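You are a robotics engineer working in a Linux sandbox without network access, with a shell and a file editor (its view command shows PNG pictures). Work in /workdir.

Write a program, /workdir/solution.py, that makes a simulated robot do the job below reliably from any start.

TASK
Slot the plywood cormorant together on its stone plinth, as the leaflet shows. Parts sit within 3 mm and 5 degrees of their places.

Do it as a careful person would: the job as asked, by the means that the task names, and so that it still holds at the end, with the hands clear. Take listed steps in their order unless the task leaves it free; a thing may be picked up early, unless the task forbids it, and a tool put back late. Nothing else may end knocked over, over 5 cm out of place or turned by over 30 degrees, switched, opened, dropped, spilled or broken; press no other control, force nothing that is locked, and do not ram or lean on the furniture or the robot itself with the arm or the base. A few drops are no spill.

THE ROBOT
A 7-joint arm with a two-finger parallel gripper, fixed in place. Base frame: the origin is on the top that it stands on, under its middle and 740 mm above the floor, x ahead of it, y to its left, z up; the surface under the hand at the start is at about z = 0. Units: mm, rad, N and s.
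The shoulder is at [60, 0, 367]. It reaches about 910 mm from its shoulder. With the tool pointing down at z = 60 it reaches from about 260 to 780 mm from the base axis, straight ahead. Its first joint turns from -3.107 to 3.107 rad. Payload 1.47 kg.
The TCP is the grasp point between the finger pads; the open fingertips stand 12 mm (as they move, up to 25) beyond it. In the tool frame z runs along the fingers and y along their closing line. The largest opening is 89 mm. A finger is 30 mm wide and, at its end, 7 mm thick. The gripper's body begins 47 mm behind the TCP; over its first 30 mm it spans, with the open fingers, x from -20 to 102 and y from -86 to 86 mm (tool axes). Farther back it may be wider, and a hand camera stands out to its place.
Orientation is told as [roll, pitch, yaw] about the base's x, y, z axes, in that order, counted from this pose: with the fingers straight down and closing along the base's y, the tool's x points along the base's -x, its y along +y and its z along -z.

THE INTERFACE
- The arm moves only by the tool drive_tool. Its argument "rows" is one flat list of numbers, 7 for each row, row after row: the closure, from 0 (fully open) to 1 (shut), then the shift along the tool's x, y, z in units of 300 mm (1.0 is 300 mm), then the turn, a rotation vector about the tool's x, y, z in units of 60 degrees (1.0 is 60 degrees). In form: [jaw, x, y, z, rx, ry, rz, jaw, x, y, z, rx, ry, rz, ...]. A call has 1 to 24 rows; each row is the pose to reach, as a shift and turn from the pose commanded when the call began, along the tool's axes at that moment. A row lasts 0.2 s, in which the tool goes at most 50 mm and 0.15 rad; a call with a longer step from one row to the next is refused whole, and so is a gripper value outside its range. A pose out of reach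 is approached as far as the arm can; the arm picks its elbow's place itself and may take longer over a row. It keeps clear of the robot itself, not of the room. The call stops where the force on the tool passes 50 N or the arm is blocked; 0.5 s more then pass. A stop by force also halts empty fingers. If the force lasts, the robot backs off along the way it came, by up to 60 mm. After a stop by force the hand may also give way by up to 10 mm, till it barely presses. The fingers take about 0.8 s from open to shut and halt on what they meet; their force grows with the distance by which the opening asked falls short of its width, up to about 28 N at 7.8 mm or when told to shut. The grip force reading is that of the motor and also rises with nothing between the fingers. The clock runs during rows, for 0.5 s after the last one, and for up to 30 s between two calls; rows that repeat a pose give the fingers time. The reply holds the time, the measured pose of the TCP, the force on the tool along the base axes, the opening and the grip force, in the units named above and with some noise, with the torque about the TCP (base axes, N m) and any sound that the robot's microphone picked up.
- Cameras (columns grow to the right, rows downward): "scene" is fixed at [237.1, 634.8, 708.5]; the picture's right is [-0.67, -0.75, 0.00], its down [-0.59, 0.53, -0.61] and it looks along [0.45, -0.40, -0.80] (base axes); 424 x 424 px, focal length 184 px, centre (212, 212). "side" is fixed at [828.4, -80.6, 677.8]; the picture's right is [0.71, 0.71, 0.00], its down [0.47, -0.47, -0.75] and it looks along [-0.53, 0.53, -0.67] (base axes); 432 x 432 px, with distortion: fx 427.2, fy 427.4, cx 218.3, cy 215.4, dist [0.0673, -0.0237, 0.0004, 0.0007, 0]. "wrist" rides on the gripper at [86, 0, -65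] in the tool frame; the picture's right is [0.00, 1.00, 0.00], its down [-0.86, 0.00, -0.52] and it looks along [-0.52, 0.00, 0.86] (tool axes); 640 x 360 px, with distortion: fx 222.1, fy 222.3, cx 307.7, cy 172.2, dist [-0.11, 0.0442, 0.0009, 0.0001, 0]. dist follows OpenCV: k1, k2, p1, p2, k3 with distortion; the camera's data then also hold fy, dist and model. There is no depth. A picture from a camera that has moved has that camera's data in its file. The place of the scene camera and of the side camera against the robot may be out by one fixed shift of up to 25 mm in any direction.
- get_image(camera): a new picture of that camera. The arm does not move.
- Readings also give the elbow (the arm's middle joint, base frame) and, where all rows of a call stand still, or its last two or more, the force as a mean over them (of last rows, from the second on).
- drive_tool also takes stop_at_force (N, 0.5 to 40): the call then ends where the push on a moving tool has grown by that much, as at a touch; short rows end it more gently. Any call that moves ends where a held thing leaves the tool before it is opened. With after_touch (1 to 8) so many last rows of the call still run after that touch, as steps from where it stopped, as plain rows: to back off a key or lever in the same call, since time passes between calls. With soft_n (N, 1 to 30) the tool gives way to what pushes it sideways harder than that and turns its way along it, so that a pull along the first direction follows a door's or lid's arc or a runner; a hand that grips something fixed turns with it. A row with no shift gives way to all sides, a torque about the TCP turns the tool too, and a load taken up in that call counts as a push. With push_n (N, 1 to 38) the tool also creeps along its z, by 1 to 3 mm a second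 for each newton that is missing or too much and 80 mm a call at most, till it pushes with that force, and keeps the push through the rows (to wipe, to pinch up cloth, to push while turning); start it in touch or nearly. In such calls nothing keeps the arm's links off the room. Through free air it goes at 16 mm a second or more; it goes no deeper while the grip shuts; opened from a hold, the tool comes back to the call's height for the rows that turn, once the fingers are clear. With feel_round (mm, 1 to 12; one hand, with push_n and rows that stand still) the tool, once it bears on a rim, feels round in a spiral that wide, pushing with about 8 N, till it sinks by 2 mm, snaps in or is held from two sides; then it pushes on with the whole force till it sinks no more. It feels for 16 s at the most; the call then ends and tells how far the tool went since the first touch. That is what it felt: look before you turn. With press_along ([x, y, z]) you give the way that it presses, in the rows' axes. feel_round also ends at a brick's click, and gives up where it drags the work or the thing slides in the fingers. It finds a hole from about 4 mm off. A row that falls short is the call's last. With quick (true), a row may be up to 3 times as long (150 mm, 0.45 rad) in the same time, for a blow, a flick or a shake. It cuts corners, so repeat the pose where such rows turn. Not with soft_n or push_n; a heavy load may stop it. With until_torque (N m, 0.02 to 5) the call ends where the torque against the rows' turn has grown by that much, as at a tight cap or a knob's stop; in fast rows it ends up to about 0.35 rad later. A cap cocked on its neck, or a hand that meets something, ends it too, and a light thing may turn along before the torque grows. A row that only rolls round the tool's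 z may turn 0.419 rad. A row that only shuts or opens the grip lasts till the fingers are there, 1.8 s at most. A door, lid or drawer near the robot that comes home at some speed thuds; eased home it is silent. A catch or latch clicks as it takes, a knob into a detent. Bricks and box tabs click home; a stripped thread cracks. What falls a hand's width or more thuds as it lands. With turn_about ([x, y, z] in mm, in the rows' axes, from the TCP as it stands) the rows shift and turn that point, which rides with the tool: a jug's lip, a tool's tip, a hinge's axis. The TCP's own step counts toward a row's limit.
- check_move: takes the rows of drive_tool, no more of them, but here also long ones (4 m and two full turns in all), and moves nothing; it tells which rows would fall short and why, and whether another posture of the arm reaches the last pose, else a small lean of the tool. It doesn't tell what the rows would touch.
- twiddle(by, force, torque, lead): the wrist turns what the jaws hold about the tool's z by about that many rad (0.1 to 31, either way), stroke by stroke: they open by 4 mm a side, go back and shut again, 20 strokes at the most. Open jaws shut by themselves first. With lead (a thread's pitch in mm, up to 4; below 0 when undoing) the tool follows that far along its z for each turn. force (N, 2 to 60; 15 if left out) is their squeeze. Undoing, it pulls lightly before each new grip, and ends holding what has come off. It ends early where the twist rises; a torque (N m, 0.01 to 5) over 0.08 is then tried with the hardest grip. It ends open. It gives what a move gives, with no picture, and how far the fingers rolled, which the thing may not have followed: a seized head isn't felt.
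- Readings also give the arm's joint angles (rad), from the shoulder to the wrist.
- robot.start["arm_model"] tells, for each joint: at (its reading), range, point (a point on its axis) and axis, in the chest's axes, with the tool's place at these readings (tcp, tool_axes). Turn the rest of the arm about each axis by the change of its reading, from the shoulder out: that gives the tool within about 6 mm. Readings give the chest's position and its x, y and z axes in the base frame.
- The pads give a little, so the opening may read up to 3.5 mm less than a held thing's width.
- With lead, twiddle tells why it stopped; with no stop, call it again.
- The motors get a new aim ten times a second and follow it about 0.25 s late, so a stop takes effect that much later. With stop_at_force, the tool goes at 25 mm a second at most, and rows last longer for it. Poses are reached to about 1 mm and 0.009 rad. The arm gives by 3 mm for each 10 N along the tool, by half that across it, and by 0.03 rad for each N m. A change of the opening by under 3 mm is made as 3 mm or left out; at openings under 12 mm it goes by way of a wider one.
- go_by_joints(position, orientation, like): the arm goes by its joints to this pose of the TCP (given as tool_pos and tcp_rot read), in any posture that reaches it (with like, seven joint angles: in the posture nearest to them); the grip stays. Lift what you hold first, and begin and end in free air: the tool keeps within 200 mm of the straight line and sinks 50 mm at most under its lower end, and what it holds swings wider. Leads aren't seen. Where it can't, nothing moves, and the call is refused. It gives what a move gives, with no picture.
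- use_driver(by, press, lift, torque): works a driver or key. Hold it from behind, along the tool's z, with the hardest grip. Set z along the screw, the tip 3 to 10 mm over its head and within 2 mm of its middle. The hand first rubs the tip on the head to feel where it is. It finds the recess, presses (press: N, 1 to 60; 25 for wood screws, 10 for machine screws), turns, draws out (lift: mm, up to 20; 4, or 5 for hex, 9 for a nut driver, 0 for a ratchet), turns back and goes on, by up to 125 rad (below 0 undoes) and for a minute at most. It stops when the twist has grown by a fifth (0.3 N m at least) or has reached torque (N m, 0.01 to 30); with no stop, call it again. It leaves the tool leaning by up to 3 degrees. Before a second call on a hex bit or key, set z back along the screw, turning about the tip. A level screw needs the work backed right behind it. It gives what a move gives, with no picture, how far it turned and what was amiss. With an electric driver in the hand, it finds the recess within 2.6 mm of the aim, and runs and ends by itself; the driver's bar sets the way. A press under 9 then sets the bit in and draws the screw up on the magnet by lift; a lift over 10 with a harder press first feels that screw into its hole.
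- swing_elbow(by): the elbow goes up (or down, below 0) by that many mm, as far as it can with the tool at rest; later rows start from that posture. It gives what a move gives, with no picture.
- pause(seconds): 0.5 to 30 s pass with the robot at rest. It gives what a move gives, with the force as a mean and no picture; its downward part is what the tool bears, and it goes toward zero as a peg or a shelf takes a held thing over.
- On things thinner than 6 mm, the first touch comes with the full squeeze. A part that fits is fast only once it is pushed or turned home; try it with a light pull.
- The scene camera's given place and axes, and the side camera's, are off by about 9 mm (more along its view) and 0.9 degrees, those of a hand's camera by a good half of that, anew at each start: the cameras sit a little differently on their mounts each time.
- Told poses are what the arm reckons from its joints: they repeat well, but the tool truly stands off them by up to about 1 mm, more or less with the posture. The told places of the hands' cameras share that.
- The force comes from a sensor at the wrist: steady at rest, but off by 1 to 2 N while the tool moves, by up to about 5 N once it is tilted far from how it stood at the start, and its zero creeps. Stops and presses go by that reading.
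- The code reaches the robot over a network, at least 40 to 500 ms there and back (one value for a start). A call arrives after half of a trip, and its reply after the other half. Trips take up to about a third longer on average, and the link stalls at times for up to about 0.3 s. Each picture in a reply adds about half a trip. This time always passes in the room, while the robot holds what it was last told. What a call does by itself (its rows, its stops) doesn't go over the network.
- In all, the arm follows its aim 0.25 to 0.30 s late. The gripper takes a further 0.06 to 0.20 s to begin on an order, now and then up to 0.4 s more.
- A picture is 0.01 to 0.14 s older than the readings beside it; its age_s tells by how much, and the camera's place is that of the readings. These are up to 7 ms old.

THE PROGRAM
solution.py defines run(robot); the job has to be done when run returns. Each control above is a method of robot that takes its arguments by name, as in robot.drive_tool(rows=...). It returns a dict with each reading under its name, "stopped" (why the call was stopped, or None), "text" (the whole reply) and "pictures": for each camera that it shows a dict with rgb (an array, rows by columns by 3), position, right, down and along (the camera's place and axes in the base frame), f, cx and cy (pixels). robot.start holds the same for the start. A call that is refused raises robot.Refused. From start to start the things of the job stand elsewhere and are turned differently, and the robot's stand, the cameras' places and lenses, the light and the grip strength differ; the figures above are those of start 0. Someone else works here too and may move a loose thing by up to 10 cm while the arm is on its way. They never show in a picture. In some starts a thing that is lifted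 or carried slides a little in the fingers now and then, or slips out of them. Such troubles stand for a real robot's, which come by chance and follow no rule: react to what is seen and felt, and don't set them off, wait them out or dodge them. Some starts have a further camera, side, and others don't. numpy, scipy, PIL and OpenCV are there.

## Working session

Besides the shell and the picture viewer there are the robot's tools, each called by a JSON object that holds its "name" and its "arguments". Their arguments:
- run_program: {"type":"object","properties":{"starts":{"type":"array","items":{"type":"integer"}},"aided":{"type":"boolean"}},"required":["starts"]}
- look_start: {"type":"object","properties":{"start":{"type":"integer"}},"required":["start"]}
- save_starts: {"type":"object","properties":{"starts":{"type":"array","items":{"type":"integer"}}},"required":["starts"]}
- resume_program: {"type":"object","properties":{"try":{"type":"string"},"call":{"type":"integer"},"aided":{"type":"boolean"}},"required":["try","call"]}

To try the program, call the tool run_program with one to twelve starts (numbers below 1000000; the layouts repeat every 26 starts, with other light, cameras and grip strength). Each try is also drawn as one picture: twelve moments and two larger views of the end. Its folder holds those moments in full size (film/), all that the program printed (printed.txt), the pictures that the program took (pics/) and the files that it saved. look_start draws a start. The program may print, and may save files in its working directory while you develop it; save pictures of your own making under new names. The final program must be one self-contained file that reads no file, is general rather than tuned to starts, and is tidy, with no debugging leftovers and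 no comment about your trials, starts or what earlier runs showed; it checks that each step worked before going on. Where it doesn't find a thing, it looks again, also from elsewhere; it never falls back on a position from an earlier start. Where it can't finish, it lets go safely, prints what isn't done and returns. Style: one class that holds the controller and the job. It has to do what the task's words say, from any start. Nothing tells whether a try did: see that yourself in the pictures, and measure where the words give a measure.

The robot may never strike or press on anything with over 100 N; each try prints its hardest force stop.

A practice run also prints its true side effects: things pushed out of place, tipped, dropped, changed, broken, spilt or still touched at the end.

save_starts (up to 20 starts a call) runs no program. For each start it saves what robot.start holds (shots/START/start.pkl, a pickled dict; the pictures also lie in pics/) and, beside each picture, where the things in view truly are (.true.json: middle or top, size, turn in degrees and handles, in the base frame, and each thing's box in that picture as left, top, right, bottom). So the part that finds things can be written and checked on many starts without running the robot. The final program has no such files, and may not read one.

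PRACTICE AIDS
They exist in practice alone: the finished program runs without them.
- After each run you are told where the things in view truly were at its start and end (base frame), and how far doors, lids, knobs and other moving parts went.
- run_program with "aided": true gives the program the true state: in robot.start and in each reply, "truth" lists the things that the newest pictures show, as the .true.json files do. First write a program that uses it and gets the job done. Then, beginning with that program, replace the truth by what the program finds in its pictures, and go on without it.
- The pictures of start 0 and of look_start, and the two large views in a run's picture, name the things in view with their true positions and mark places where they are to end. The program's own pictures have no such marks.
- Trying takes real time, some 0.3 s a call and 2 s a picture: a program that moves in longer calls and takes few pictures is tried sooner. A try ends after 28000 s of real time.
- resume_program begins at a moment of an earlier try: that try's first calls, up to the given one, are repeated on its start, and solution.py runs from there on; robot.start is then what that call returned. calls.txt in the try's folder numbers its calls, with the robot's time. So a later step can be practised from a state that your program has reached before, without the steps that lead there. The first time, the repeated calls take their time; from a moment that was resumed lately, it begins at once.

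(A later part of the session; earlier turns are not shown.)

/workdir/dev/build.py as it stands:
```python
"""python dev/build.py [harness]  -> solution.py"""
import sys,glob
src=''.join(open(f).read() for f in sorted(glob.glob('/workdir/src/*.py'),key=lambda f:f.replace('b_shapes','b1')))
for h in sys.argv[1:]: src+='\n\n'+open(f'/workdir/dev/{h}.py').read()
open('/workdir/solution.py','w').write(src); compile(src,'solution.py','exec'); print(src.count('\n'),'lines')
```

View /workdir/runs/031_start110/film.png

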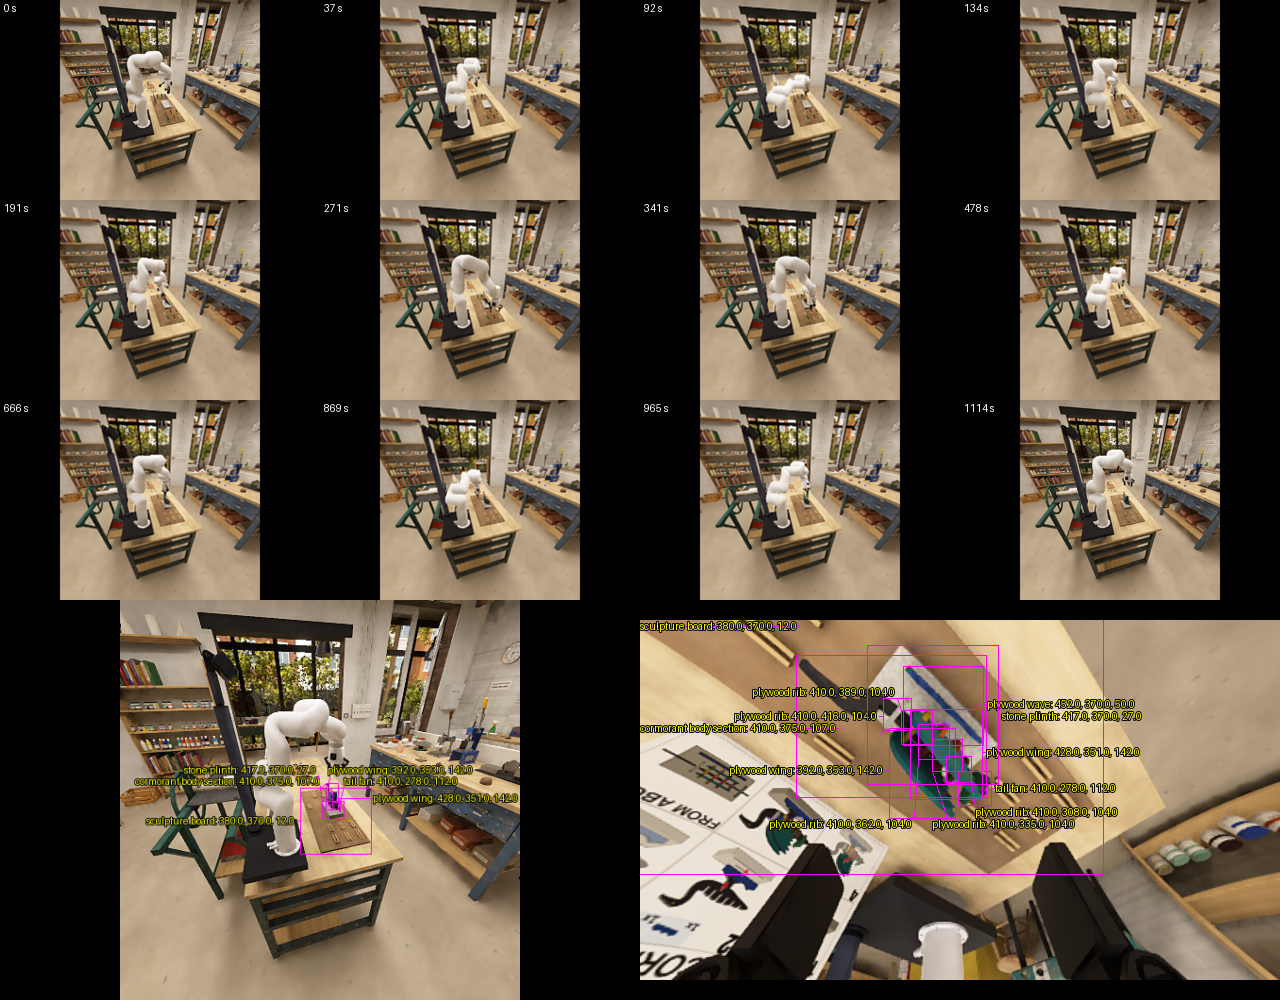

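```bash
cd /workdir && cat src/e_job*.py
```

```text
    # ---- finding things ----

    def tour(self, poses):
        """Takes a picture from each of the poses that can be reached."""
        for pose in poses:
            if self.travel(pose, STROKE):
                yield self.look()

    def overview(self):
        """Looks over the table from high up until the plinth shows. Gives that picture."""
        for azimuth, pitch in itertools.product((25, -20, 70), (-25, -5)):
            self.rise(410)
            pose = shift(60 * X) @ turn(Z, azimuth) @ shift((400, 0, 430)) @ turn(Y, pitch) @ turn(X, 180)
            self.swing(pose, self.solve(pose))
            view = self.look()
            score, plinth = self.spot_plinth([view], self.camera(view)[:3, 3])
            if score > 0.6:
                self.poses['plinth'] = plinth
                return view
        raise RuntimeError('the plinth is not to be seen')

    def sweep(self, middle):
        """Pictures of the board from above its four quarters, from slightly different places each time."""
        views, scatter = [], self.random.uniform(-1, 1, (4, 2)) * (20 + self.vain_searches * np.array((12, 3)))
        for x, y in scatter + ((-180, -80), (180, -80), (180, 80), (-180, 80)):
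            over = [middle @ shift((x * inset, y, 260)) @ turn(Z, yaw * np.sign(y)) @ turn(X, 180)
                    for inset in (1, 0.5) for yaw in (90, -90)]
            views += itertools.islice(self.tour(over), 1)
        if len(views) < 3:
            self.rise(self.tool()[2, 3] + 80)
            raise RuntimeError('there is no way to look over the board')
        return views

    def explore(self):
        """Finds the plinth, calibrates the hand's camera on it, and finds the board, the parts and their racks."""
        views = [self.overview()]
        self.balance_white(views[0])
        plinth = self.poses['plinth']
        self.walls = [plinth @ turn(Z, side) @ shift(195 * Y) for side in (0, 180)]
        azimuth = np.degrees(np.arctan2(plinth[1, 3], plinth[0, 3] - 60))
        views += self.tour(viewpoint(apply(plinth, 30 * Z), distance, azimuth + yaw, pitch, roll)
                           for distance, yaw, pitch, roll in ((320, 135, 0, 0), (300, 90, 10, 20), (290, 45, -20, 0),
                                                              (310, -45, 0, -20), (290, -90, -20, 0),
                                                              (310, -135, 10, 0)))
        views += self.sweep(plinth)
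        poses, support = self.fit(['plinth'], views, (10, 10, 3, 0, 0, 5), (10, 6, 3, 1.5), mount=(6, 6, 6, 1, 1, 1))
        if support < 0.75:
            raise RuntimeError('the plinth could not be measured')
        self.poses.update(poses)
        self.ground, board = poses['plinth'][2, 3], self.spot_board(views)
        for name in PARTS:
            self.seek(name, views, [plan_grid(board, *BOARD[:2], 4)], 0.3, 0.5)
        if 'body' not in self.poses:
            raise RuntimeError('the body was not found')
        behind = apply(inv(board), self.poses['body'][:3, 3])[1] > 0
        self.walls = [board @ turn(Z, 0 if behind else 180) @ shift((BOARD[1] + 10) * Y)]
        self.racks = {name: pose for name, pose in self.poses.items() if name in PARTS and self.standing(pose)}
        self.board, self.headroom = shift((self.ground - board[2, 3]) * Z) @ board, 0

    def survey(self):
        """Finds the sculpture and all loose parts anew.

        The margin that is kept from the leaflet is given up while a part lies within it.
        """
        self.doubt, self.headroom = True, 190
        views = self.sweep(self.board)
        known, (_, spotted) = self.poses['plinth'], self.spot_plinth(views, self.board[:3, 3])
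        fits = []
        for pose in (known, spotted, spotted @ turn(Z, 180)):
            self.relocate('plinth', pose)
            poses, _ = self.fit(['plinth'], views, (5, 5, 1, 0, 0, 3), (12, 6, 3, 1.5))
            self.relocate('plinth', poses['plinth'])
            poses, support = self.fit(self.stack('plinth'), views, (1, 1, 1, 0, 0, 1))
            fits.append((support + 0.1 * (pose is known), poses['plinth']))
        self.relocate('plinth', max(fits, key=rating)[1])
        if not self.measure_sculpture(views):
            self.relocate('plinth', known)
            raise RuntimeError('the sculpture was not found')
        areas = [plan_grid(self.board, BOARD[0] + margin, BOARD[1] + margin, 5)
                 for margin in (10, 200 + 12 * self.vain_searches)]
        for name in PARTS[len(self.built):]:
            self.seek(name, views, areas, 0.02, 0.5)
        centres = [apply(pose, SOLIDS[name].centre) for name, pose in self.poses.items()]
        self.recess = 50 * (apply(inv(self.walls[0]), centres)[:, 1].max() > -30)
        self.doubt, self.headroom = False, 0

    def seek(self, name, views, areas, least, sure):
        """Tells whether a loose part shows with the least support, and corrects or forgets its pose.

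        Until its support is sure, the grids of places in areas are searched one after another.
        """
        found = [(least, None)] + ([self.measure(name, self.poses[name], views)] if name in self.poses else [])
        for area, standing in itertools.product(areas, (True, False)):
            if max(map(rating, found)) < sure:
                found += [self.measure(name, pose, views) for pose in self.search(name, views, area, standing)]
        support, pose = max(found, key=rating)
        if pose is not None and support < sure:
            centre = shift(SOLIDS[name].centre)
            rolled = [pose @ centre @ turn(Y, roll) @ inv(centre) for roll in range(20, 360, 20)]
            support, pose = max(found + [self.measure(name, guess, views) for guess in rolled], key=rating)
        if pose is not None:
            self.poses[name] = pose
        return pose is not None

    def standing(self, pose):
        return tilt(pose) < 12 and abs(pose[2, 3] - self.ground) < 2

    def measure(self, name, guess, views):
        """Corrects a guess at a loose part's pose. Gives how well the pictures bear it out, and the pose."""
        def rate(pose, spread, bonus):
            self.poses[name] = pose
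            poses, support = self.fit([name], views, spread, pivot=pose @ shift(SOLIDS[name].centre))
            self.poses.update(poses)
            return support + bonus - self.blemish(name, views), self.poses.pop(name)

        results = [rate(guess, (4, 4, 4, 5, 5, 5), 0)]
        if tilt(guess) < 12 and abs(guess[2, 3] - self.ground) < 5:
            upright = shift((*guess[:2, 3], self.ground)) @ turn(Z, heading(guess))
            support, pose = rate(upright, (5, 5, 0.5, 0, 0, 5), 0.15)
            if self.standing(pose):
                results.append((support, shift((self.ground - pose[2, 3]) * Z) @ pose))
        return max(results, key=rating)

    def close_looks(self, name):
        """Takes pictures of a thing from nearby: from four sides, and then squarely at its faces."""
        pose, obstacles = self.poses[name], self.obstacles()
        target = apply(pose, SOLIDS[name].centre)
        facing = heading(pose @ turn(Z, 90)) if not lying(pose) else heading(pose)
        for slant, yaws in ((0.6, [facing + 45 + 90 * k for k in range(4)]), (0.95, [facing, facing + 180])):
            while yaws:
                yaw = min(yaws, key=lambda yaw: abs(wrap(np.radians(yaw - heading(self.tool())))))
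                yaws.remove(yaw)
                poses = (leaned_out(viewpoint(target, distance, yaw, slant=slant), target, lean)
                         for lean in (0, 15, 30) for distance in range(190, 300, 25))
                roomy = (pose for pose in poses
                         if self.clearance(pose, STROKE, obstacles, 23) > 22 and self.strain([pose]) < 3)
                yield from itertools.islice(self.tour(roomy), 1)

    def locate(self, name):
        """Measures a loose part from nearby; one that may have moved gets all the looks and a search."""
        self.vain_searches += 1
        if name not in self.poses:
            self.doubt = True
            raise RuntimeError(f'the {name} part was not found')
        views, place = [], apply(self.poses[name], SOLIDS[name].centre)
        for view in self.close_looks(name):
            views.append(view)
            if len(views) > 1 and name not in self.handled:
                known = self.poses[name]
                support, pose = self.measure(name, known, views)
                if support > 0.5 and self.standing(pose) and difference(pose, self.racks.get(name, pose))[0] < 5:
                    self.poses[name] = self.racks[name] = pose
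                    return
                self.poses[name] = known
        if len(views) < 2 or not self.seek(name, views, [plan_grid(shift(place), 90, 90, 4)], 0.3, 1):
            self.decoys.append((name, place))
            self.doubt = True
            raise RuntimeError(f'the {name} part is not where it seemed to be')

    # ---- the sculpture ----

    def stack(self, base):
        """A thing and all that has been built onto it."""
        return [base] + [name for part in self.built if JOINTS[part].base == base for name in self.stack(part)]

    def relocate(self, base, pose):
        """Corrects the known pose of a thing; all that it bears goes along."""
        change = pose @ inv(self.poses[base])
        self.poses.update({name: change @ self.poses[name] for name in self.stack(base)})

    def seat(self, name):
        return self.poses[JOINTS[name].base] @ JOINTS[name].seat

    def measure_sculpture(self, views):
        """Corrects the sculpture's place, and its lean in the joints. Tells whether the pictures show it there.

        A body that has left the plinth no longer counts as built, nor what was on it.
        """
        for names in (self.stack('plinth'), ['plinth']):
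            poses, support = self.fit(names, views, (5, 5, 1, 0, 0, 3))
            if support > 0.5:
                break
        else:
            return False
        self.relocate('plinth', poses['plinth'])
        if 'body' in self.built:
            fits = (self.fit(self.stack('body'), views, (0.5, 0.3, 0.5, 1, 0.5, 0.3), (3, 1.5)),
                    self.fit(self.stack('body'), views, (2, 1, 2, 2, 4, 1), (12, 6, 3, 1.5)))
            poses, support = max(fits, key=lambda fit: fit[1] - 0.05 * cant(fit[0]['body']))
            if support > 0.3:
                self.poses.update(poses)
            elif self.doubt:
                del self.built[1:]
            else:
                return False
        self.level('plinth', self.ground)
        if 'body' in self.built:
            self.level('body', self.seat('body')[2, 3] + 30 * np.radians(cant(self.poses['body'])))
        return True

    def level(self, base, height):
        self.relocate(base, shift((height - self.poses[base][2, 3]) * Z) @ self.poses[base])

    def cocked(self):
        return 'body' in self.built and cant(self.poses['body']) > 1.7

    def press_body(self):
        """Presses the body home with the shut fingers, over the middle of its foot."""
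        body, obstacles = self.poses['body'], self.obstacles()
        points = np.vstack([apply(inv(body) @ self.poses[name], SOLIDS[name].cloud) for name in self.stack('body')])
        points = points[(abs(points[:, 0]) < 15) & (abs(points[:, 1]) < 25)]
        top = apply(body, points[points[:, 2].argmax()])
        poses = [poke(top + 10 * Z, heading(body) + yaw) for yaw in range(0, 360, 90)]
        pose = min(poses, key=lambda pose: self.strain([pose]) + self.crowding([pose], 6, obstacles))
        if self.travel(pose, 6):
            self.lower(pose[2, 3] - 16, 12)
            self.drive(shift(40 * Z) @ pose, 10)
        self.doubt = True

    def seated(self, name, views):
        """Whether the pictures show a part to sit in its seat, or None if they do not show it near there."""
        seat, centre = self.seat(name), shift(SOLIDS[name].centre)
        self.poses[name] = seat
        poses, support = self.fit([name], views, (2, 2, 3, 2, 2, 2), pivot=seat @ centre)
        distance, angle = difference(seat @ centre, poses[name] @ centre)
        return bool(distance < 2.5 and angle < 4.5) if support > 0.4 else None

    def inspect(self, name):
        """Tells whether a part is seen to sit in its seat, and counts it as built if so.

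        If the second wing has displaced the first, both are taken up again.
        """
        views = []
        for view in self.close_looks(name):
            views.append(view)
            if len(views) > 1 and self.measure_sculpture(views) and self.seated(name, views):
                self.built.append(name)
                if name == 'wing2' and self.seated('wing1', views) is False:
                    del self.built[-2:]
                return True
        return False

    # ---- choosing a grip ----

    def strain(self, poses):
        """A cost for a straight elbow, a straight wrist or a far roll at poses; infinite if one is out of reach."""
        postures = [self.solve(pose) for pose in poses]
        if any(joints is None for joints in postures):
            return np.inf
        elbow, bend, roll = np.array(postures)[:, [3, 5, 6]].T
        return (10 * max(0, 0.7 - elbow.min()) + 20 * max(0, 0.3 - abs(bend).min())
                + 8 * max(0, abs(roll).max() - 2.5) + 0.3 * np.ptp(roll))

    def crowding(self, poses, opening, obstacles):
        """A cost for the hand's nearness to things at these poses; infinite if it would touch one."""
        gap = 5
        for pose in poses:
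            gap = self.clearance(pose, opening, obstacles, gap)
            if gap < 0.5:
                return np.inf
        return 2 * (5 - gap)

    def exit(self, name, pose, obstacles):
        """The shifts by which a part leaves its place: straight up, or first out from under an overhang."""
        points = apply(pose, SOLIDS[name].cloud[::3])
        ways = [[45 * Z]] + [[lift * Z, lift * Z + aside, 45 * Z + aside]
                             for distance, lift, yaw in itertools.product((25, 50, 80), (25, 14), range(0, 360, 45))
                             for aside in [apply(turn(Z, yaw), distance * X)]]
        for shifts in ways:
            corners = [shift(offset) for offset in (14 * Z, *shifts, shifts[-1] + 110 * Z)]
            if all(np.isinf(obstacles.query(apply(step, points), distance_upper_bound=3)[0]).all()
                   for start, end in zip(corners, corners[1:]) for step in path(start, end, 4)):
                return shifts
        return ways[0]

    def berths(self, grip, opening, seats, play, obstacles, trials):
        """Tries the seats that seem roomiest for a grip.

        Yields the cost, the seat, and by how much, up to the play, the hand has to stop short of it.
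        """
        costs = slant_cost(seats @ grip) + 0.15 * tilt(seats)
        seats, costs = seats[costs < np.inf], costs[costs < np.inf]
        balls = np.einsum('nij,bj->nbi', (seats @ grip)[:, :3], np.insert(HAND_BALLS[:, :3], 3, 1, axis=1))
< truncated lines 286-335 >
... (obstacles[:, 2] < 130), :2])
        places = plan_grid(level, BOARD[0] - 20, BOARD[1] - 25, 25).reshape(-1, 3)
        for yaw, attitude in itertools.product(range(0, 360, 20), attitudes):
            pose = turn(Z, yaw) @ frame(attitude[:3, :3]) @ shift(-shape.centre)
            points = apply(pose, shape.cloud)
            spread = places[:, None] + points[::len(points) // 60]
            free = np.isinf(low.query(spread[..., :2], distance_upper_bound=12)[0]).all(1)
            seats += [shift(place - points[:, 2].min() * Z) @ pose for place in places[free]]
        return np.reshape(seats, (-1, 4, 4))

    def stands(self, name, least=-1):
        """Seats in which a part stands upright, or with its z rising by more than least, each lot with its joint.

        They lie in the empty racks and on the bare board. For a lying part the board comes first, being less
        exacting, and a lying rib needs no rack.
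        """
        def empty(rack):
            return all(norm(apply(pose, SOLIDS[other].centre)[:2] - rack[:2, 3]) > 35
                       for other, pose in self.poses.items() if other != name)

        bare, racked = ([pose for pose in stances(name, racked) if pose[2, 2] > min(least, 0.99)] for racked in (0, 1))
        racks = [rack @ shift(np.mean(RAIL_ENDS[other]) * X) for other, rack in self.racks.items()
                 if other == name or name != 'body']
        racked = [rack @ turn(Z, flip) @ pose for rack in filter(empty, racks) for flip in (0, 180) for pose in racked]
        bare, racked = (self.free_seats(name, bare), ONTO_FOOT), (np.reshape(racked, (-1, 4, 4)), INTO_RACK)
        return [racked, bare] if not lying(self.poses[name]) else [bare] if name in RIB_SLOTS else [bare, racked]

    def handy_seats(self, name, grips):
        """Flat poses on the board from which a part can be stood up."""
        flat = shift((self.ground + 3) * Z) @ turn(X, np.copysign(90, self.poses[name][2, 1]))
        flat = shift(self.board[:3, 3] * (1, 1, 0)) @ flat
        seats, others, found = self.free_seats(name, [flat]), cKDTree(self.obstacles(name)), []
        cloud, stands = apply(flat, SOLIDS[name].cloud), self.stands(name)
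        for cost, grip, opening in sorted(grips, key=lambda grip: grip[0] + slant_cost(flat @ grip[1])):
            if len(found) > 40 or slant_cost(flat @ grip) == np.inf:
                break
            if self.clearance(shift(2 * Z) @ flat @ grip, opening, cloud, 1) > 0.7:
                onward = (berth for stand, joint in stands
                          for berth in self.berths(grip, opening, stand, joint.play, others, 6))
                if next(onward, None):
                    found += [seat for _, seat, _ in self.berths(grip, opening, seats, 4, others, 12)]
        return found

    # ---- handling ----

    def pick(self, name, way):
        """Takes a part and lifts it clear. The grip is noted, so that another is preferred if the part stays stuck."""
        pose, least = self.poses[name] @ way.grip, max(3, way.opening - 20)
        self.tried.append(way.grip)
        if not self.travel(pose @ shift(-45 * Z), way.opening):
            raise RuntimeError(f'there is no way to the {name} part')
        self.handled.add(name)
        self.settle(pose @ shift(-28 * Z))
        if not self.drive(pose, 4, stop_at_force=5) and difference(self.tool(), pose)[0] > 4:
            self.release(way.opening)
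            raise RuntimeError(f'the fingers met something beside the {name} part')
        for opening in (least - 3, 0) if least > 12 else (0,):
            self.set_fingers(opening)
            if not least < self.now['width'] < way.opening - 3:
                self.release(way.opening)
                raise RuntimeError(f'the fingers missed the {name} part')
        error = inv(self.tool()) @ pose
        self.held, self.grip = name, way.grip @ shift(-error[:3, 3] * (1, 0, 1))
        *via, goal = (shift(offset) @ self.tool() for offset in way.exit)
        self.move(goal, 5, via=via, stop_at_force=15)

    def release(self, opening):
        """Lets go and draws the fingers back."""
        self.held = None
        self.set_fingers(opening)
        self.drive(self.tool() @ shift(-45 * Z), 12)

    def lower(self, height, push):
        """Goes down to a height. After a touch the hand gives way, which leads it toward a slot's middle."""
        above = self.tool()
        for turn_number in range(4):
            start = self.tool()
            if self.drive(shift((height - start[2, 3]) * Z) @ start, 1.5, stop_at_force=push):
                return
            sunk, strayed = (start - self.tool())[2, 3], norm((above - self.tool())[:2, 3])
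            if self.tool()[2, 3] < height + 2 or turn_number and sunk < 0.5 or strayed > 5:
                return

    def peck(self, way, offset):
        """Lifts the held part a little, shifts it to an offset from its seat and lowers it.

        Tells whether it was free to shift. It is never drawn far up, since a wedged part would lift the work.
        """
        home, lifted = way.seat @ shift(offset) @ self.grip, shift(3 * Z) @ self.tool()
        free = self.drive(shift((lifted - home)[2, 3] * Z) @ home, 0.6, via=[lifted], stop_at_force=4)
        self.lower(home[2, 3] + way.rise, way.joint.push)
        return free

    def insert(self, way):
        """Feels the held part into its seat and lets go. Tells whether it did.

        It keeps hold of a part that finds no way into the sculpture, or that has slid far in the fingers.
        """
        joint, home, aim, stops, resisted = way.joint, way.seat @ self.grip, np.zeros(3), [], 0
        self.settle(shift((joint.entry + 7) * Z) @ home)
        self.lower(home[2, 3] + way.rise - (joint is ONTO_FOOT), joint.push)
        for pecks_left in range(12 if joint.leeway.size else 0, 0, -1):
            offset = apply(inv(way.seat), (way.seat + self.tool() - home)[:3, 3])
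            stops.append(((self.tool() - home)[2, 3], offset if dipped(joint, offset[2]) else aim))
            (deepest, best), (highest, _) = min(stops, key=rating), max(stops, key=rating)
            slid = max(0, highest - joint.entry)
            wedged = joint.base in PARTS and len(stops) > 1 and 4 < stops[-2][0] - stops[-1][0] < 10
            if deepest - slid < max(joint.play, way.rise + 1.5) or wedged or resisted > 2:
                break
            outside = joint.base != 'board' and deepest > joint.entry - 4 and not resisted
            astray = outside and (slid > 14 or norm((offset - aim)[:2]) > 5)
            if astray or pecks_left == 1 and (outside or joint.base in PARTS):
                self.grip = shift(slid * Z) @ self.grip
                return False
            aim = likeliest_offset(stops, joint) if pecks_left > 1 else best * (1, 1, 0)
            resisted += not self.peck(way, aim)
        self.release(way.opening)
        return True

    def carry(self, way):
        if not self.travel(shift((way.joint.entry + 20) * Z) @ way.seat @ self.grip, 0):
            raise RuntimeError(f'there is no way to carry the {self.held} part')

    def aim(self, name, way):
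        """Corrects the sculpture's place across a part's slot by a picture. Tells whether it shows there."""
        base, seat = way.joint.base, self.seat(name)
        names = ['orange', 'yellow', 'red'] if base == 'orange' else self.stack(base)
        poses, support = self.fit(names, [self.look()], (0, 2, 0, 0, 0, 0.5 * (base == 'plinth')), pivot=seat)
        if support > 0.18:
            self.poses.update(poses)
            way.seat = self.seat(name) @ inv(seat) @ way.seat
        return support > 0.18

    def fit_in(self, name, way):
        """Slots the held part into the sculpture."""
        self.carry(way)
        hover = self.tool()
        if not self.aim(name, way):
            self.doubt = True
            raise RuntimeError('the sculpture is not where it was')
        if not self.insert(way):
            self.move(hover, 5, stop_at_force=15)
            raise RuntimeError(f'the {name} part does not go in')

    def measure_grip(self):
        """Corrects the place of a part that is held by its rim, at its lowest point, by a picture."""
        name, tips = self.held, self.tool() @ shift(fingertip(self.now['width']) * Z)
        poses, support = self.fit([name], [self.look()], (3, 0.5, 3, 1.5, 6, 1.5), (16, 8, 4, 2), pivot=tips)
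        if support > 0.35:
            expected, seen = (apply(pose, SOLIDS[name].rim) for pose in (self.poses[name], poses[name]))
            foot = expected[:, 2] < expected[:, 2].min() + RAIL_HEIGHT
            self.grip = inv(shift((seen - expected)[foot].mean(0)) @ self.poses[name]) @ self.tool()

    def set_down(self, way):
        self.carry(way)
        if way.joint is INTO_RACK and way.opening > 20:
            self.measure_grip()
        self.insert(way)

    def put_back(self):
        """Stands the held part in an empty rack or, failing that, sets it down wherever it can."""
        name, opening = self.held, min(self.now['width'] + 10, STROKE)
        self.drive(shift(20 * Z) @ self.tool(), 5, stop_at_force=15)
        for seats, joint in (*self.stands(name), (self.free_seats(name, [self.poses[name]]), ONTO_FACE)):
            way = self.held and self.plan(name, [(0, self.grip, opening)], seats, joint)
            if way:
                self.attempt(self.set_down, way)
        if self.held:
            self.lower(self.ground, ONTO_FACE.push)
            self.release(opening)
            self.doubt = True

    def transfer(self, name, grips, seats, joint):
        """Moves a part to one of the seats, if there is a way. Tells whether there was."""
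        way = self.plan(name, grips, seats, joint)
        if way:
            self.pick(name, way)
            self.set_down(way)
            if joint is ONTO_FACE:
                self.tried.clear()
        return bool(way)

    def shove(self, name):
        """Pushes a part by its rim toward more room, with the fingertips. Tells whether there was a way."""
        rim, obstacles = apply(self.poses[name], SOLIDS[name].rim), self.obstacles(name)
        low = cKDTree(obstacles[(obstacles[:, 2] > rim[:, 2].min() - 5) & (obstacles[:, 2] < 130), :2])
        around, best = self.obstacles(), (np.inf,)
        for spot in self.random.choice(rim, 1000):
            ahead, distance = unit((rim.mean(0) - spot) * (1, 1, 0)), self.random.uniform(25, 100)
            spot[2] = max(spot[2] - 3, self.floor(spot) + 2)
            start = poke(spot - 24 * ahead, self.random.uniform(0, 360), self.random.normal(0, 20))
            steps = np.linspace(0 * ahead, distance * ahead, 8)
            rooms = np.sqrt(np.minimum(low.query((steps[:, None] + rim[::2])[..., :2])[0], 50)).mean(1)
            cost = 40 * (np.maximum.accumulate(rooms) - rooms).max() - 10 * rooms[-1]
            outside = (abs(apply(inv(self.board), rim + steps[-1])[:, :2]) - BOARD[:2]).max()
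            cost += 0.1 * (180 - tilt(start)) + 0.03 * distance + 0.5 * max(0, outside + 10)
            if cost < best[0]:
                cost += self.crowding([shift(height * Z) @ start for height in (0, 20, 45)], 6, around)
                cost += self.crowding([shift(step + 12 * ahead) @ start for step in steps], 6, obstacles)
            if cost < best[0]:
                cost += self.strain([start, shift(steps[-1]) @ start])
                best = min(best, (cost, start, ahead, distance), key=rating)
        if best[0] == np.inf or not self.travel(shift(45 * Z) @ best[1], 6):
            return False
        _, start, ahead, distance = best
        self.handled.add(name)
        self.tried.clear()
        self.settle(start)
        self.drive(shift((distance + 12) * ahead + (self.tool() - start)[2, 3] * Z) @ start, 5, stop_at_force=8)
        self.poses[name] = shift(max(0, (self.tool() - start)[:3, 3] @ ahead - 12) * ahead) @ self.poses[name]
        self.drive(shift(45 * Z - 5 * ahead) @ self.tool(), 8, via=[shift(-5 * ahead) @ self.tool()], stop_at_force=15)
        return True

    def rescue(self, name):
        """Brings a part that cannot be fitted from where it is one step on: onto its foot, or to a better place.

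        After every second try in vain the next of the means comes first.
        """
        def stand_up():
            stands = self.stands(name, -1 if lying(pose) else pose[2, 2] + 0.2)
            return any(self.transfer(name, grips, *stand) for stand in stands)

        def lay_elsewhere():
            return (self.transfer(name, grips, self.handy_seats(name, grips), ONTO_FACE)
                    or self.transfer(name, grips, self.free_seats(name, [pose]), ONTO_FACE))

        pose, grips = self.poses[name], [*face_grips(name), *edge_grips(name)]
        means = np.roll([stand_up, lay_elsewhere, lambda: self.shove(name)], -(len(self.tried) // 2))
        if not any(remedy() for remedy in means):
            self.doubt = True
            raise RuntimeError(f'the {name} part cannot be taken from where it is')

    # ---- the job ----

    def install(self, name):
        """One step toward bringing a part to its seat."""
        centre = SOLIDS[name].centre
        if name in self.poses and norm(apply(self.poses[name] - self.seat(name), centre)) < 10 and self.inspect(name):
            return
        self.locate(name)
        self.vain_searches = 0
        seats = [self.seat(name) @ flip for flip in flips(name)]
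        way = self.plan(name, top_grips(name), seats, JOINTS[name])
        if not way:
            self.rescue(name)
            return
        self.pick(name, way)
        self.tried.clear()
        self.fit_in(name, way)
        if not self.inspect(name):
            raise RuntimeError(f'the {name} part does not sit in its place')

    def let_go(self):
        """Frees the fingers after a setback."""
        if self.held:
            self.put_back()
        elif self.opening == 0:
            self.release(min(self.now['width'] + 14, STROKE))

    def step(self):
        self.let_go()
        if self.board is None:
            self.explore()
        if self.doubt:
            self.survey()
        if self.cocked():
            self.press_body()
        else:
            self.install(PARTS[len(self.built)])

    def attempt(self, action, *arguments):
        try:
            action(*arguments)
        except (RuntimeError, ValueError, self.robot.Refused) as setback:
            print(f'Setback: {setback}.')

    def build(self):
        steps = Counter()
        while len(self.built) < len(PARTS) and steps[len(self.built)] < 50 and self.vain_searches < 14:
            steps[len(self.built)] += 1
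            self.attempt(self.step)
        self.attempt(self.let_go)
        self.attempt(self.rise, 330)
        missing = PARTS[len(self.built):]
        print(f'Not done: {", ".join(missing)}.' if missing else 'The cormorant is complete.')


def run(robot):
    Cormorant(robot).build()
```

```bash
cd /workdir && ls runs/031_start121 runs/031_start121/pics | head -30; head -5 runs/031_start121/calls.txt; cat runs/031_start121/printed.txt; grep -n "" runs/031_start121/calls.txt | sed -n 270,400p | cut -c1-160
```

```text
runs/031_start121:
calls.txt
film
film.png
pics
printed.txt
solution.py

runs/031_start121/pics:
000_scene.json
000_scene.png
000_side.json
000_side.png
000_wrist.json
000_wrist.png
004_wrist.json
004_wrist.png
007_wrist.json
007_wrist.png
009_wrist.json
009_wrist.png
011_wrist.json
011_wrist.png
014_wrist.json
014_wrist.png
016_wrist.json
016_wrist.png
019_wrist.json
019_wrist.png
022_wrist.json
1 1.4 s drive_tool
2 5.1 s go_by_joints
3 5.3 s get_image
4 11.1 s go_by_joints
5 11.3 s get_image
Setback: the wave part slipped out of the fingers.
Setback: the wing1 part does not go in.
The cormorant is complete.
270:270 561.3 s get_image
271:271 564.5 s go_by_joints
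272:272 564.6 s get_image
273:273 567.5 s go_by_joints
274:274 567.6 s get_image
275:275 569.9 s drive_tool
276:276 571.8 s go_by_joints
277:277 573.4 s drive_tool
278:278 575.9 s drive_tool
279:279 577.4 s drive_tool
280:280 580.3 s drive_tool
281:281 584.9 s drive_tool
282:282 585.0 s get_image
283:283 586.8 s drive_tool
284:284 587.9 s drive_tool
285:285 593.0 s drive_tool
286:286 594.3 s drive_tool
287:287 597.0 s drive_tool
288:288 598.5 s drive_tool
289:289 601.6 s drive_tool
290:290 603.2 s drive_tool
291:291 604.5 s drive_tool
292:292 607.6 s drive_tool
293:293 609.2 s drive_tool
294:294 610.7 s drive_tool
295:295 613.8 s drive_tool
296:296 615.5 s drive_tool
297:297 617.2 s drive_tool
298:298 618.7 s drive_tool
299:299 622.4 s drive_tool
300:300 624.5 s drive_tool
301:301 625.8 s drive_tool
302:302 630.1 s drive_tool
303:303 631.4 s drive_tool
304:304 632.7 s drive_tool
305:305 634.5 s drive_tool
306:306 636.4 s drive_tool
307:307 638.0 s go_by_joints
308:308 638.1 s get_image
309:309 641.0 s go_by_joints
310:310 641.2 s get_image
311:311 645.8 s go_by_joints
312:312 646.0 s get_image
313:313 649.6 s go_by_joints
314:314 649.8 s get_image
315:315 652.3 s drive_tool
316:316 655.8 s go_by_joints
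317:317 657.4 s drive_tool
318:318 658.5 s drive_tool
319:319 659.6 s drive_tool
320:320 662.2 s drive_tool
321:321 663.7 s drive_tool
322:322 666.4 s drive_tool
323:323 671.6 s drive_tool
324:324 671.8 s get_image
325:325 673.7 s drive_tool
326:326 674.8 s drive_tool
327:327 675.9 s drive_tool
328:328 681.4 s drive_tool
329:329 682.8 s drive_tool
330:330 684.1 s drive_tool
331:331 685.8 s drive_tool
332:332 687.8 s drive_tool
333:333 689.5 s go_by_joints
334:334 689.7 s get_image
335:335 692.6 s go_by_joints
336:336 692.8 s get_image
337:337 696.0 s drive_tool
338:338 697.8 s go_by_joints
339:339 699.3 s drive_tool
340:340 699.5 s get_image
341:341 702.3 s go_by_joints
342:342 702.5 s get_image
343:343 704.8 s drive_tool
344:344 706.7 s go_by_joints
345:345 708.2 s drive_tool
346:346 709.8 s drive_tool
347:347 710.9 s drive_tool
348:348 712.0 s drive_tool
349:349 714.6 s drive_tool
350:350 716.1 s drive_tool
351:351 718.8 s drive_tool
352:352 724.5 s drive_tool
353:353 725.9 s drive_tool
354:354 726.1 s get_image
355:355 727.8 s drive_tool
356:356 728.9 s drive_tool
357:357 730.0 s drive_tool
358:358 735.5 s drive_tool
359:359 736.9 s drive_tool
360:360 739.4 s drive_tool
361:361 741.2 s drive_tool
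362:362 742.7 s drive_tool
363:363 745.4 s drive_tool
364:364 747.1 s drive_tool
365:365 748.6 s drive_tool
366:366 751.3 s drive_tool
367:367 752.9 s drive_tool
368:368 754.5 s drive_tool
369:369 757.6 s drive_tool
370:370 759.5 s drive_tool
371:371 760.9 s drive_tool
372:372 763.6 s drive_tool
373:373 765.5 s drive_tool
374:374 767.0 s drive_tool
375:375 770.4 s drive_tool
376:376 772.1 s drive_tool
377:377 773.6 s drive_tool
378:378 776.9 s drive_tool
379:379 778.7 s drive_tool
380:380 780.1 s drive_tool
381:381 783.8 s drive_tool
382:382 785.4 s drive_tool
383:383 786.8 s drive_tool
384:384 790.1 s drive_tool
385:385 791.7 s drive_tool
386:386 793.2 s drive_tool
387:387 797.1 s drive_tool
388:388 798.9 s drive_tool
389:389 800.3 s drive_tool
390:390 804.0 s drive_tool
391:391 805.7 s drive_tool
392:392 807.2 s drive_tool
393:393 809.9 s drive_tool
394:394 811.6 s drive_tool
395:395 816.4 s drive_tool
396:396 817.8 s drive_tool
397:397 818.9 s drive_tool
398:398 820.0 s drive_tool
399:399 821.3 s drive_tool
400:400 822.6 s drive_tool
```

```bash
cd /workdir && sed -n 280,340p src/e_job*.py; cat src/b4_grips*.py
```

```text
        Yields the cost, the seat, and by how much, up to the play, the hand has to stop short of it.
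        """
        costs = slant_cost(seats @ grip) + 0.15 * tilt(seats)
        seats, costs = seats[costs < np.inf], costs[costs < np.inf]
        balls = np.einsum('nij,bj->nbi', (seats @ grip)[:, :3], np.insert(HAND_BALLS[:, :3], 3, 1, axis=1))
        room = (obstacles.query(balls, distance_upper_bound=110)[0] - HAND_BALLS[:, 3]).min(1, initial=25)
        stretch = np.maximum(abs(norm(balls[:, -1] - SHOULDER, axis=1) - 480) - 130, 0)
        for index in np.argsort(costs - 0.4 * room + 0.1 * stretch + self.random.uniform(0, 3, len(seats)))[:trials]:
            place, rise = seats[index] @ grip, 0
            while rise <= play and (gap := self.clearance(shift(rise * Z) @ place, opening, obstacles.data, 2)) < 1.8:
                rise += 2 - gap
            if rise <= play:
                stations = [shift(height * Z) @ place for height in (rise + 5, 30, 50, 70, 95)]
                cost = costs[index] + 0.3 * rise + self.crowding(stations, opening, obstacles.data)
                if cost < np.inf and (strain := self.strain([place, shift(50 * Z) @ place])) < np.inf:
                    yield cost + strain, seats[index], rise

    def plan(self, name, grips, seats, joint):
        """A good way to take a part to one of the seats, or None. The longer it seeks, the less it asks for."""
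        pose, others, seats = self.poses[name], cKDTree(self.obstacles(name)), np.reshape(seats, (-1, 4, 4))
        around, shifts = np.vstack([others.data, apply(pose, SOLIDS[name].cloud)]), self.exit(name, pose, others)
        best, limit = None, np.inf
        for cost, grip, opening in sorted(((cost + slant_cost(pose @ grip), grip, opening)
                                           for cost, grip, opening in grips), key=rating):
            if cost >= limit:
                break
            cost += slant_cost(seats[::1 + len(seats) // 200] @ grip).min(initial=np.inf) / 2
            pick = shift(2 * (opening > 20) * Z) @ pose @ grip
            ready = pick @ shift(-45 * Z)
            if cost < limit:
                cost += sum(8 * kinship(grip, earlier) for earlier in self.tried)
                cost += self.crowding([pick, pick @ shift(-20 * Z), ready, shift(50 * Z) @ ready], opening, around)
            if cost < limit:
                leaving = [shift(offset) @ pick for offset in (3 * Z, 15 * Z, *shifts, shifts[-1] + 45 * Z)]
                cost += self.crowding(leaving, max(6, opening - 12), others.data)
            if cost < limit:
                cost += self.strain([pick, ready, shift(45 * Z) @ pick])
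            if cost >= limit:
                continue
            limit -= 0.3
            for extra, seat, rise in self.berths(grip, opening, seats, joint.play, others, 12):
                stations = (pick, ready, seat @ grip, shift(50 * Z) @ seat @ grip)
                if cost + extra < limit and all(self.posture(station) is not None for station in stations):
                    limit = cost + extra - 0.3
                    best = SimpleNamespace(grip=grip, opening=opening, exit=shifts, seat=seat, rise=rise, joint=joint)
        return best

    def free_seats(self, name, attitudes):
        """Poses on the board with room for a part, in these attitudes turned every way about the vertical.

        The body is too large for the bare patches and may lie on empty racks.
        """
        shape, obstacles, seats = SOLIDS[name], self.obstacles(name), []
        level = self.board @ shift(RAIL_HEIGHT * (name == 'body') * Z)
        low = cKDTree(obstacles[(obstacles[:, 2] > level[2, 3] + 3) & (obstacles[:, 2] < 130), :2])
        places = plan_grid(level, BOARD[0] - 20, BOARD[1] - 25, 25).reshape(-1, 3)
        for yaw, attitude in itertools.product(range(0, 360, 20), attitudes):
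            pose = turn(Z, yaw) @ frame(attitude[:3, :3]) @ shift(-shape.centre)
            points = apply(pose, shape.cloud)
            spread = places[:, None] + points[::len(points) // 60]
            free = np.isinf(low.query(spread[..., :2], distance_upper_bound=12)[0]).all(1)


WING_ROLLS = (5, -20, 30, 42, -73, -85)


def flips(name):
    """The turns that leave a part looking the same."""
    return [turn(Z, 0), turn(Z, 180)] if name in RIB_SLOTS or name == 'wave' else [turn(Z, 0)]


def stances(name, racked):
    """Poses in which a part is set on its rim over the origin: upright, or rolled along its face.

    A long foot goes into a rack with a corner first; the wave may then swing down into it like a knife's blade.
    """
    if racked:
        rolls = dict(wave=(2, 65, -65), body=(3,), tail=(0, 70, -70), wing1=WING_ROLLS, wing2=WING_ROLLS)
        rolls = rolls.get(name, (0, 30, -30, 60, -60))
    else:
        rolls = (0, 12, -12) if name in RIB_SLOTS else () if name == 'body' else (0,)
    for roll in rolls:
        pose = turn(Y, roll) @ shift(-SOLIDS[name].centre)
        yield shift(-apply(pose, SOLIDS[name].rim)[:, 2].min() * Z) @ pose


def slant_cost(tools):
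    """A cost for the tool's slant from straight down; infinite where the hand would lie nearly level."""
    slants = 180 - tilt(tools)
    return np.where(slants < 65, 0.15 * np.maximum(slants - 35, 0), np.inf)


def dipped(joint, height):
    """Whether a foot that stops at this height is partly in the plinth's slot."""
    return joint.base == 'plinth' and height < joint.entry - 4


def likeliest_offset(stops, joint):
    """Where to try next for a slot, given the heights and offsets at which a part has stopped short.

    Of two slots that cross, one has been met where the part first sank halfway, so the other lies on a cross about
    there. A foot that has dipped into the plinth is likely off along its slot.
    """
    halfway = [aim for height, aim in stops if height < min(joint.entry - 10, min(map(rating, stops)) + 3)]
    if halfway and joint.base in PARTS:
        cross = [1.5 * count * step * axis for step, axis in zip(joint.leeway, (X, Y))
                 for count in (1, -1, 2, -2, 3, -3)]
        return halfway[0] + sorted(cross, key=norm)[len(halfway) - 1]
    offsets = plan_grid(np.eye(4), 5, 5, 0.2)
    belief = (1 + ((offsets / (3, 2.2, 1)) ** 2).sum(2)) ** -3
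    for height, aim in stops:
        along, across = np.moveaxis(np.exp(-((offsets - aim)[..., :2] / joint.leeway / 1.1) ** 4), 2, 0)
        belief *= (1.01 - along * across) * (0.1 + across if dipped(joint, height) else 1)
    return offsets.reshape(-1, 3)[gaussian_filter(belief, 3 * joint.leeway[::-1], mode='constant').argmax()]


# A grip is a cost, the tool's pose in the part's frame, and the opening before and after it.

def kinship(grip, other):
    """From 0 to 1, how likely a grip is to fail where another has."""
    distance, angle = difference(grip @ shift(20 * Z), other @ shift(20 * Z))
    return (distance < 12) * (0.5 * (abs(grip[:3, 1] @ other[:3, 1]) > 0.95) + 0.5 * (angle < 12))


def top_grips(name):
    """Grips on the faces that leave the part's slots and foot free."""
    best = 16 if name == 'white' else 0
    for rank, (x, z) in enumerate(JOINTS[name].holds):
        for flip, side, lean in itertools.product(flips(name)[:1 + bool(x)], (0, 180), range(-56, 57, 8)):
            tips = flip @ shift((x, 0, z + 15 * abs(np.sin(np.radians(lean))))) @ turn(Y, lean) @ turn(Z, side)
            yield 10 * rank + 0.2 * abs(lean - best), tips @ DOWN @ shift(-fingertip(6) * Z), 16


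def face_grips(name):
    """Grips on the faces from all round the rim."""
    shape = SOLIDS[name]
    for point, side, lean in itertools.product(shape.rim[::4], (0, 180), (0, -25, 25)):
        x, _, z = point - shape.centre
        tips = shift(point) @ turn(Y, np.degrees(np.arctan2(x, z)) + lean) @ turn(Z, side) @ shift(-15 * Z)
        if lookup(shape.depth, apply(tips, [[5 * Z]])[..., ::2] - shape.origin) > 4:
            yield 4 + 0.1 * abs(lean) + 0.05 * np.hypot(x, z), tips @ DOWN @ shift(-fingertip(6) * Z), 20


def edge_grips(name):
    """Grips on opposite points of the rim. Where the tool is tilted, the fingertips' corners hold the part."""
    shape = SOLIDS[name]
    normals = unit(gaussian_filter1d(shape.normals, 1, axis=0, mode='wrap'))
    sharpness = np.maximum(0.92 - norm(gaussian_filter1d(shape.normals, 2, axis=0, mode='wrap'), axis=1), 0)
    chords = shape.rim[:, None] - shape.rim
    widths, squareness = norm(chords, axis=2), (unit(chords) * normals[:, None]).sum(2)
    slopes = np.degrees(np.arccos(np.clip(np.minimum(squareness, squareness.T), -1, 1)))
    costs, taken = 0.2 * slopes + 40 * (sharpness[:, None] + sharpness), set()
    for one, other in sorted(np.argwhere((slopes < 24) & (widths > 15) & (widths < 82)), key=lambda at: costs[*at]):
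        middle, across = (shape.rim[one] + shape.rim[other]) / 2, unit(chords[one, other])
        cell = (*np.round(middle / 5), *np.round(across * 3))
        if cell not in taken:
            taken.add(cell)
            cost = costs[one, other] + 0.05 * norm(np.cross(shape.centre - middle, across))
            for up, lean in itertools.product((Y, -Y), (0, -25, 25, -32, 32, -50, 50, -56, 56, -62, 62)):
                lead = -4 / np.tan(np.radians(2 * lean)) if lean else 0
                tips = frame(np.array([np.cross(up, across), across, -up]).T, middle - 4 * up) @ shift(lead * X)
                grip = tips @ turn(Y, lean) @ shift((15 * np.sign(lean), 0, -fingertip(widths[one, other])))
                opening = min(widths[one, other] + 12, STROKE)
                yield cost + 0.05 * abs(lean), shift(-5 * up) @ grip, opening
                yield cost + 0.05 * abs(lean) + 3, grip, opening
```

```bash
cd /workdir && cp solution.py tmp/solution_031.py && cp -r src tmp/src_bak7 && python dev/build.py h && cat dev/lg.sh && cat dev/harness*.py | head -120
```

```text
1649 lines
# lg.sh run from to [pattern to drop]
awk -v a=$2 -v b=$3 '$1>=a && $1<=b' /workdir/runs/$1/full.txt | grep -vE "swing dq|^[0-9]+ +fit |mount|plan \w+ None${4:+|$4}" | sed -E 's/  +/ /g; s/\[ /[/g; s/ \]/]/g; s/cpu.*//' | cut -c1-130cat: 'dev/harness*.py': No such file or directory
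```

{"name": "run_program", "arguments": {"starts": [104,110,117,121], "aided": true}}

```text
start 104: the program ran to its end; ended at 696 s after 342 calls; force stops 0; side effects: none; picture: runs/032_start104/film.png
truly, at the start (base frame, mm): cormorant body section middle [265.0, 464.0, 95.0], turned 90.0 degrees; plywood rib middle [490.0, 175.0, 31.0], turned 90.0 degrees; plywood rib middle [415.0, 175.0, 37.0], turned 90.0 degrees; plywood rib middle [415.0, 70.0, 40.0], turned 90.0 degrees; plywood rib middle [340.0, 175.0, 38.0], turned 90.0 degrees; plywood rib middle [490.0, 70.0, 33.0], turned 90.0 degrees; tail fan middle [340.0, 70.0, 38.0], turned 90.0 degrees; plywood wing middle [415.0, 602.0, 58.0], turned 90.0 degrees; plywood wing middle [340.0, 612.0, 58.0], turned 90.0 degrees; plywood wave middle [490.0, 610.0, 30.0], turned 90.0 degrees; cormorant leaflet middle [57.0, 368.0, 133.0], turned 108.0 degrees; sculpture board middle [380.0, 370.0, 12.0], turned 90.0 degrees; stone plinth middle [417.0, 370.0, 27.0], turned 90.0 degrees
truly, at the end (base frame, mm): cormorant body section middle [410.0, 375.0, 107.0], turned 90.0 degrees; plywood rib middle [410.0, 309.0, 104.0], turned 0.0 degrees; plywood rib middle [410.0, 335.0, 104.0], turned 2.0 degrees; plywood rib middle [410.0, 362.0, 104.0], turned -178.0 degrees; plywood rib middle [410.0, 389.0, 104.0], turned 1.0 degrees; plywood rib middle [410.0, 416.0, 104.0], turned 180.0 degrees; tail fan middle [410.0, 278.0, 112.0], turned -180.0 degrees; plywood wing middle [428.0, 353.0, 142.0], turned 90.0 degrees; plywood wing middle [392.0, 352.0, 142.0], turned 90.0 degrees; plywood wave middle [452.0, 370.0, 50.0], turned 90.0 degrees; stone plinth middle [417.0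, 370.0, 27.0], turned 90.0 degrees; sculpture board middle [380.0, 370.0, 12.0], turned 90.0 degrees; cormorant leaflet middle [57.0, 368.0, 133.0], turned 108.0 degrees
The cormorant is complete.
!wave part slipped out of fingers
t 695.5 pics 70 real 1036 cpu 95 jams 1

start 110: the program ran to its end; ended at 618 s after 316 calls; force stops 0; side effects: none; picture: runs/032_start110/film.png
truly, at the start (base frame, mm): cormorant body section middle [265.0, 464.0, 95.0], turned 90.0 degrees; plywood rib middle [490.0, 175.0, 31.0], turned 90.0 degrees; plywood rib middle [415.0, 175.0, 37.0], turned 90.0 degrees; plywood rib middle [415.0, 70.0, 40.0], turned 90.0 degrees; plywood rib middle [340.0, 175.0, 38.0], turned 90.0 degrees; plywood rib middle [490.0, 70.0, 33.0], turned 90.0 degrees; tail fan middle [340.0, 70.0, 38.0], turned 90.0 degrees; plywood wing middle [415.0, 602.0, 58.0], turned 90.0 degrees; plywood wing middle [340.0, 612.0, 58.0], turned 90.0 degrees; plywood wave middle [490.0, 610.0, 30.0], turned 90.0 degrees; stone plinth middle [417.0, 370.0, 27.0], turned 90.0 degrees; sculpture board middle [380.0, 370.0, 12.0], turned 90.0 degrees; cormorant leaflet middle [36.0, 455.0, 133.0], turned 88.0 degrees
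truly, at the end (base frame, mm): cormorant body section middle [410.0, 375.0, 107.0], turned 90.0 degrees; plywood rib middle [410.0, 308.0, 104.0], turned 180.0 degrees; plywood rib middle [410.0, 335.0, 104.0], turned -180.0 degrees; plywood rib middle [410.0, 362.0, 104.0], turned -180.0 degrees; plywood rib middle [410.0, 389.0, 104.0], turned -180.0 degrees; plywood rib middle [410.0, 416.0, 104.0], turned -178.0 degrees; tail fan middle [410.0, 278.0, 112.0], turned 180.0 degrees; plywood wing middle [428.0, 352.0, 142.0], turned 90.0 degrees; plywood wing middle [392.0, 352.0, 142.0], turned 90.0 degrees; plywood wave middle [452.0, 370.0, 50.0], turned 90.0 degrees; stone plinth middle [417.0, 370.0, 27.0], turned 90.0 degrees; sculpture board middle [380.0, 370.0, 12.0], turned 90.0 degrees
The cormorant is complete.
p8
t 618.1 pics 61 real 956 cpu 80 jams 7

start 117: the program ran to its end; ended at 911 s after 340 calls; force stops 0; side effects: bird rib red on the floor; picture: runs/032_start117/film.png
truly, at the start (base frame, mm): cormorant body section middle [265.0, 464.0, 95.0], turned 90.0 degrees; plywood rib middle [490.0, 175.0, 31.0], turned 90.0 degrees; plywood rib middle [415.0, 175.0, 37.0], turned 90.0 degrees; plywood rib middle [415.0, 70.0, 40.0], turned 90.0 degrees; plywood rib middle [340.0, 175.0, 38.0], turned 90.0 degrees; plywood rib middle [490.0, 70.0, 33.0], turned 90.0 degrees; tail fan middle [340.0, 70.0, 38.0], turned 90.0 degrees; plywood wing middle [415.0, 602.0, 58.0], turned 90.0 degrees; plywood wing middle [340.0, 612.0, 58.0], turned 90.0 degrees; plywood wave middle [490.0, 610.0, 30.0], turned 90.0 degrees
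truly, at the end (base frame, mm): cormorant body section middle [410.0, 374.0, 107.0], turned 90.0 degrees; plywood rib middle [490.0, 175.0, 31.0], turned 90.0 degrees; plywood rib middle [1150.0, 397.0, -716.0], turned 12.0 degrees; plywood rib middle [410.0, 362.0, 104.0], turned -1.0 degrees; plywood rib middle [410.0, 389.0, 104.0], turned -179.0 degrees; plywood rib middle [410.0, 416.0, 104.0], turned 180.0 degrees; tail fan middle [340.0, 70.0, 38.0], turned 90.0 degrees; plywood wing middle [415.0, 602.0, 58.0], turned 90.0 degrees; plywood wing middle [340.0, 612.0, 58.0], turned 90.0 degrees; plywood wave middle [452.0, 370.0, 50.0], turned -90.0 degrees; stone plinth middle [417.0, 370.0, 27.0], turned 90.0 degrees; sculpture board middle [380.0, 370.0, 12.0], turned 90.0 degrees; cormorant leaflet middle [17.0, 444.0, 133.0], turned 81.0 degrees
Not done: red, brown, tail, wing1, wing2.
!red part slipped out of fingers !red part is not where it seemed to !red part is not where it seemed to !red part is not where it seemed to !red part is not where it seemed to !red part is not where it seemed to !red part is not where it seemed to !red part was not found !red part is not where it seemed to !red part is not where it seemed to !red part is not where it seemed to !red part is not where it seemed to !red part is not where it seemed to !red part is not where it seemed to !red part is not where it seemed to
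t 911.4 pics 94 real 1373 cpu 417 jams 1

start 121: the program ran to its end; ended at 1058 s after 491 calls; force stops 0; side effects: none; picture: runs/032_start121/film.png
truly, at the start (base frame, mm): cormorant body section middle [235.0, 265.0, 95.0], turned -180.0 degrees; plywood rib middle [525.0, 490.0, 31.0], turned 180.0 degrees; plywood rib middle [525.0, 415.0, 37.0], turned 180.0 degrees; plywood rib middle [630.0, 415.0, 40.0], turned 180.0 degrees; plywood rib middle [525.0, 340.0, 38.0], turned 180.0 degrees; plywood rib middle [630.0, 490.0, 33.0], turned -180.0 degrees; tail fan middle [630.0, 340.0, 38.0], turned 180.0 degrees; plywood wing middle [98.0, 415.0, 58.0], turned 180.0 degrees; plywood wing middle [88.0, 340.0, 58.0], turned 180.0 degrees; plywood wave middle [90.0, 490.0, 30.0], turned -180.0 degrees; cormorant leaflet middle [634.0, -97.0, 133.0], turned 150.0 degrees
truly, at the end (base frame, mm): cormorant body section middle [325.0, 410.0, 107.0], turned -180.0 degrees; plywood rib middle [392.0, 410.0, 104.0], turned -90.0 degrees; plywood rib middle [365.0, 410.0, 104.0], turned -92.0 degrees; plywood rib middle [338.0, 410.0, 104.0], turned -92.0 degrees; plywood rib middle [311.0, 410.0, 104.0], turned -92.0 degrees; plywood rib middle [284.0, 410.0, 104.0], turned 88.0 degrees; tail fan middle [422.0, 410.0, 112.0], turned 90.0 degrees; plywood wing middle [347.0, 392.0, 142.0], turned -180.0 degrees; plywood wing middle [348.0, 428.0, 142.0], turned -180.0 degrees; plywood wave middle [330.0, 452.0, 50.0], turned -180.0 degrees; stone plinth middle [330.0, 417.0, 27.0], turned -180.0 degrees; sculpture board middle [330.0, 380.0, 12.0], turned -180.0 degrees
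The cormorant is complete.
p5 !orange part slipped out of fingers edge>board90 edge>board90 edge>foot0 !orange part slipped out of fingers
t 1058.2 pics 102 real 1540 cpu 296 jams 7
```

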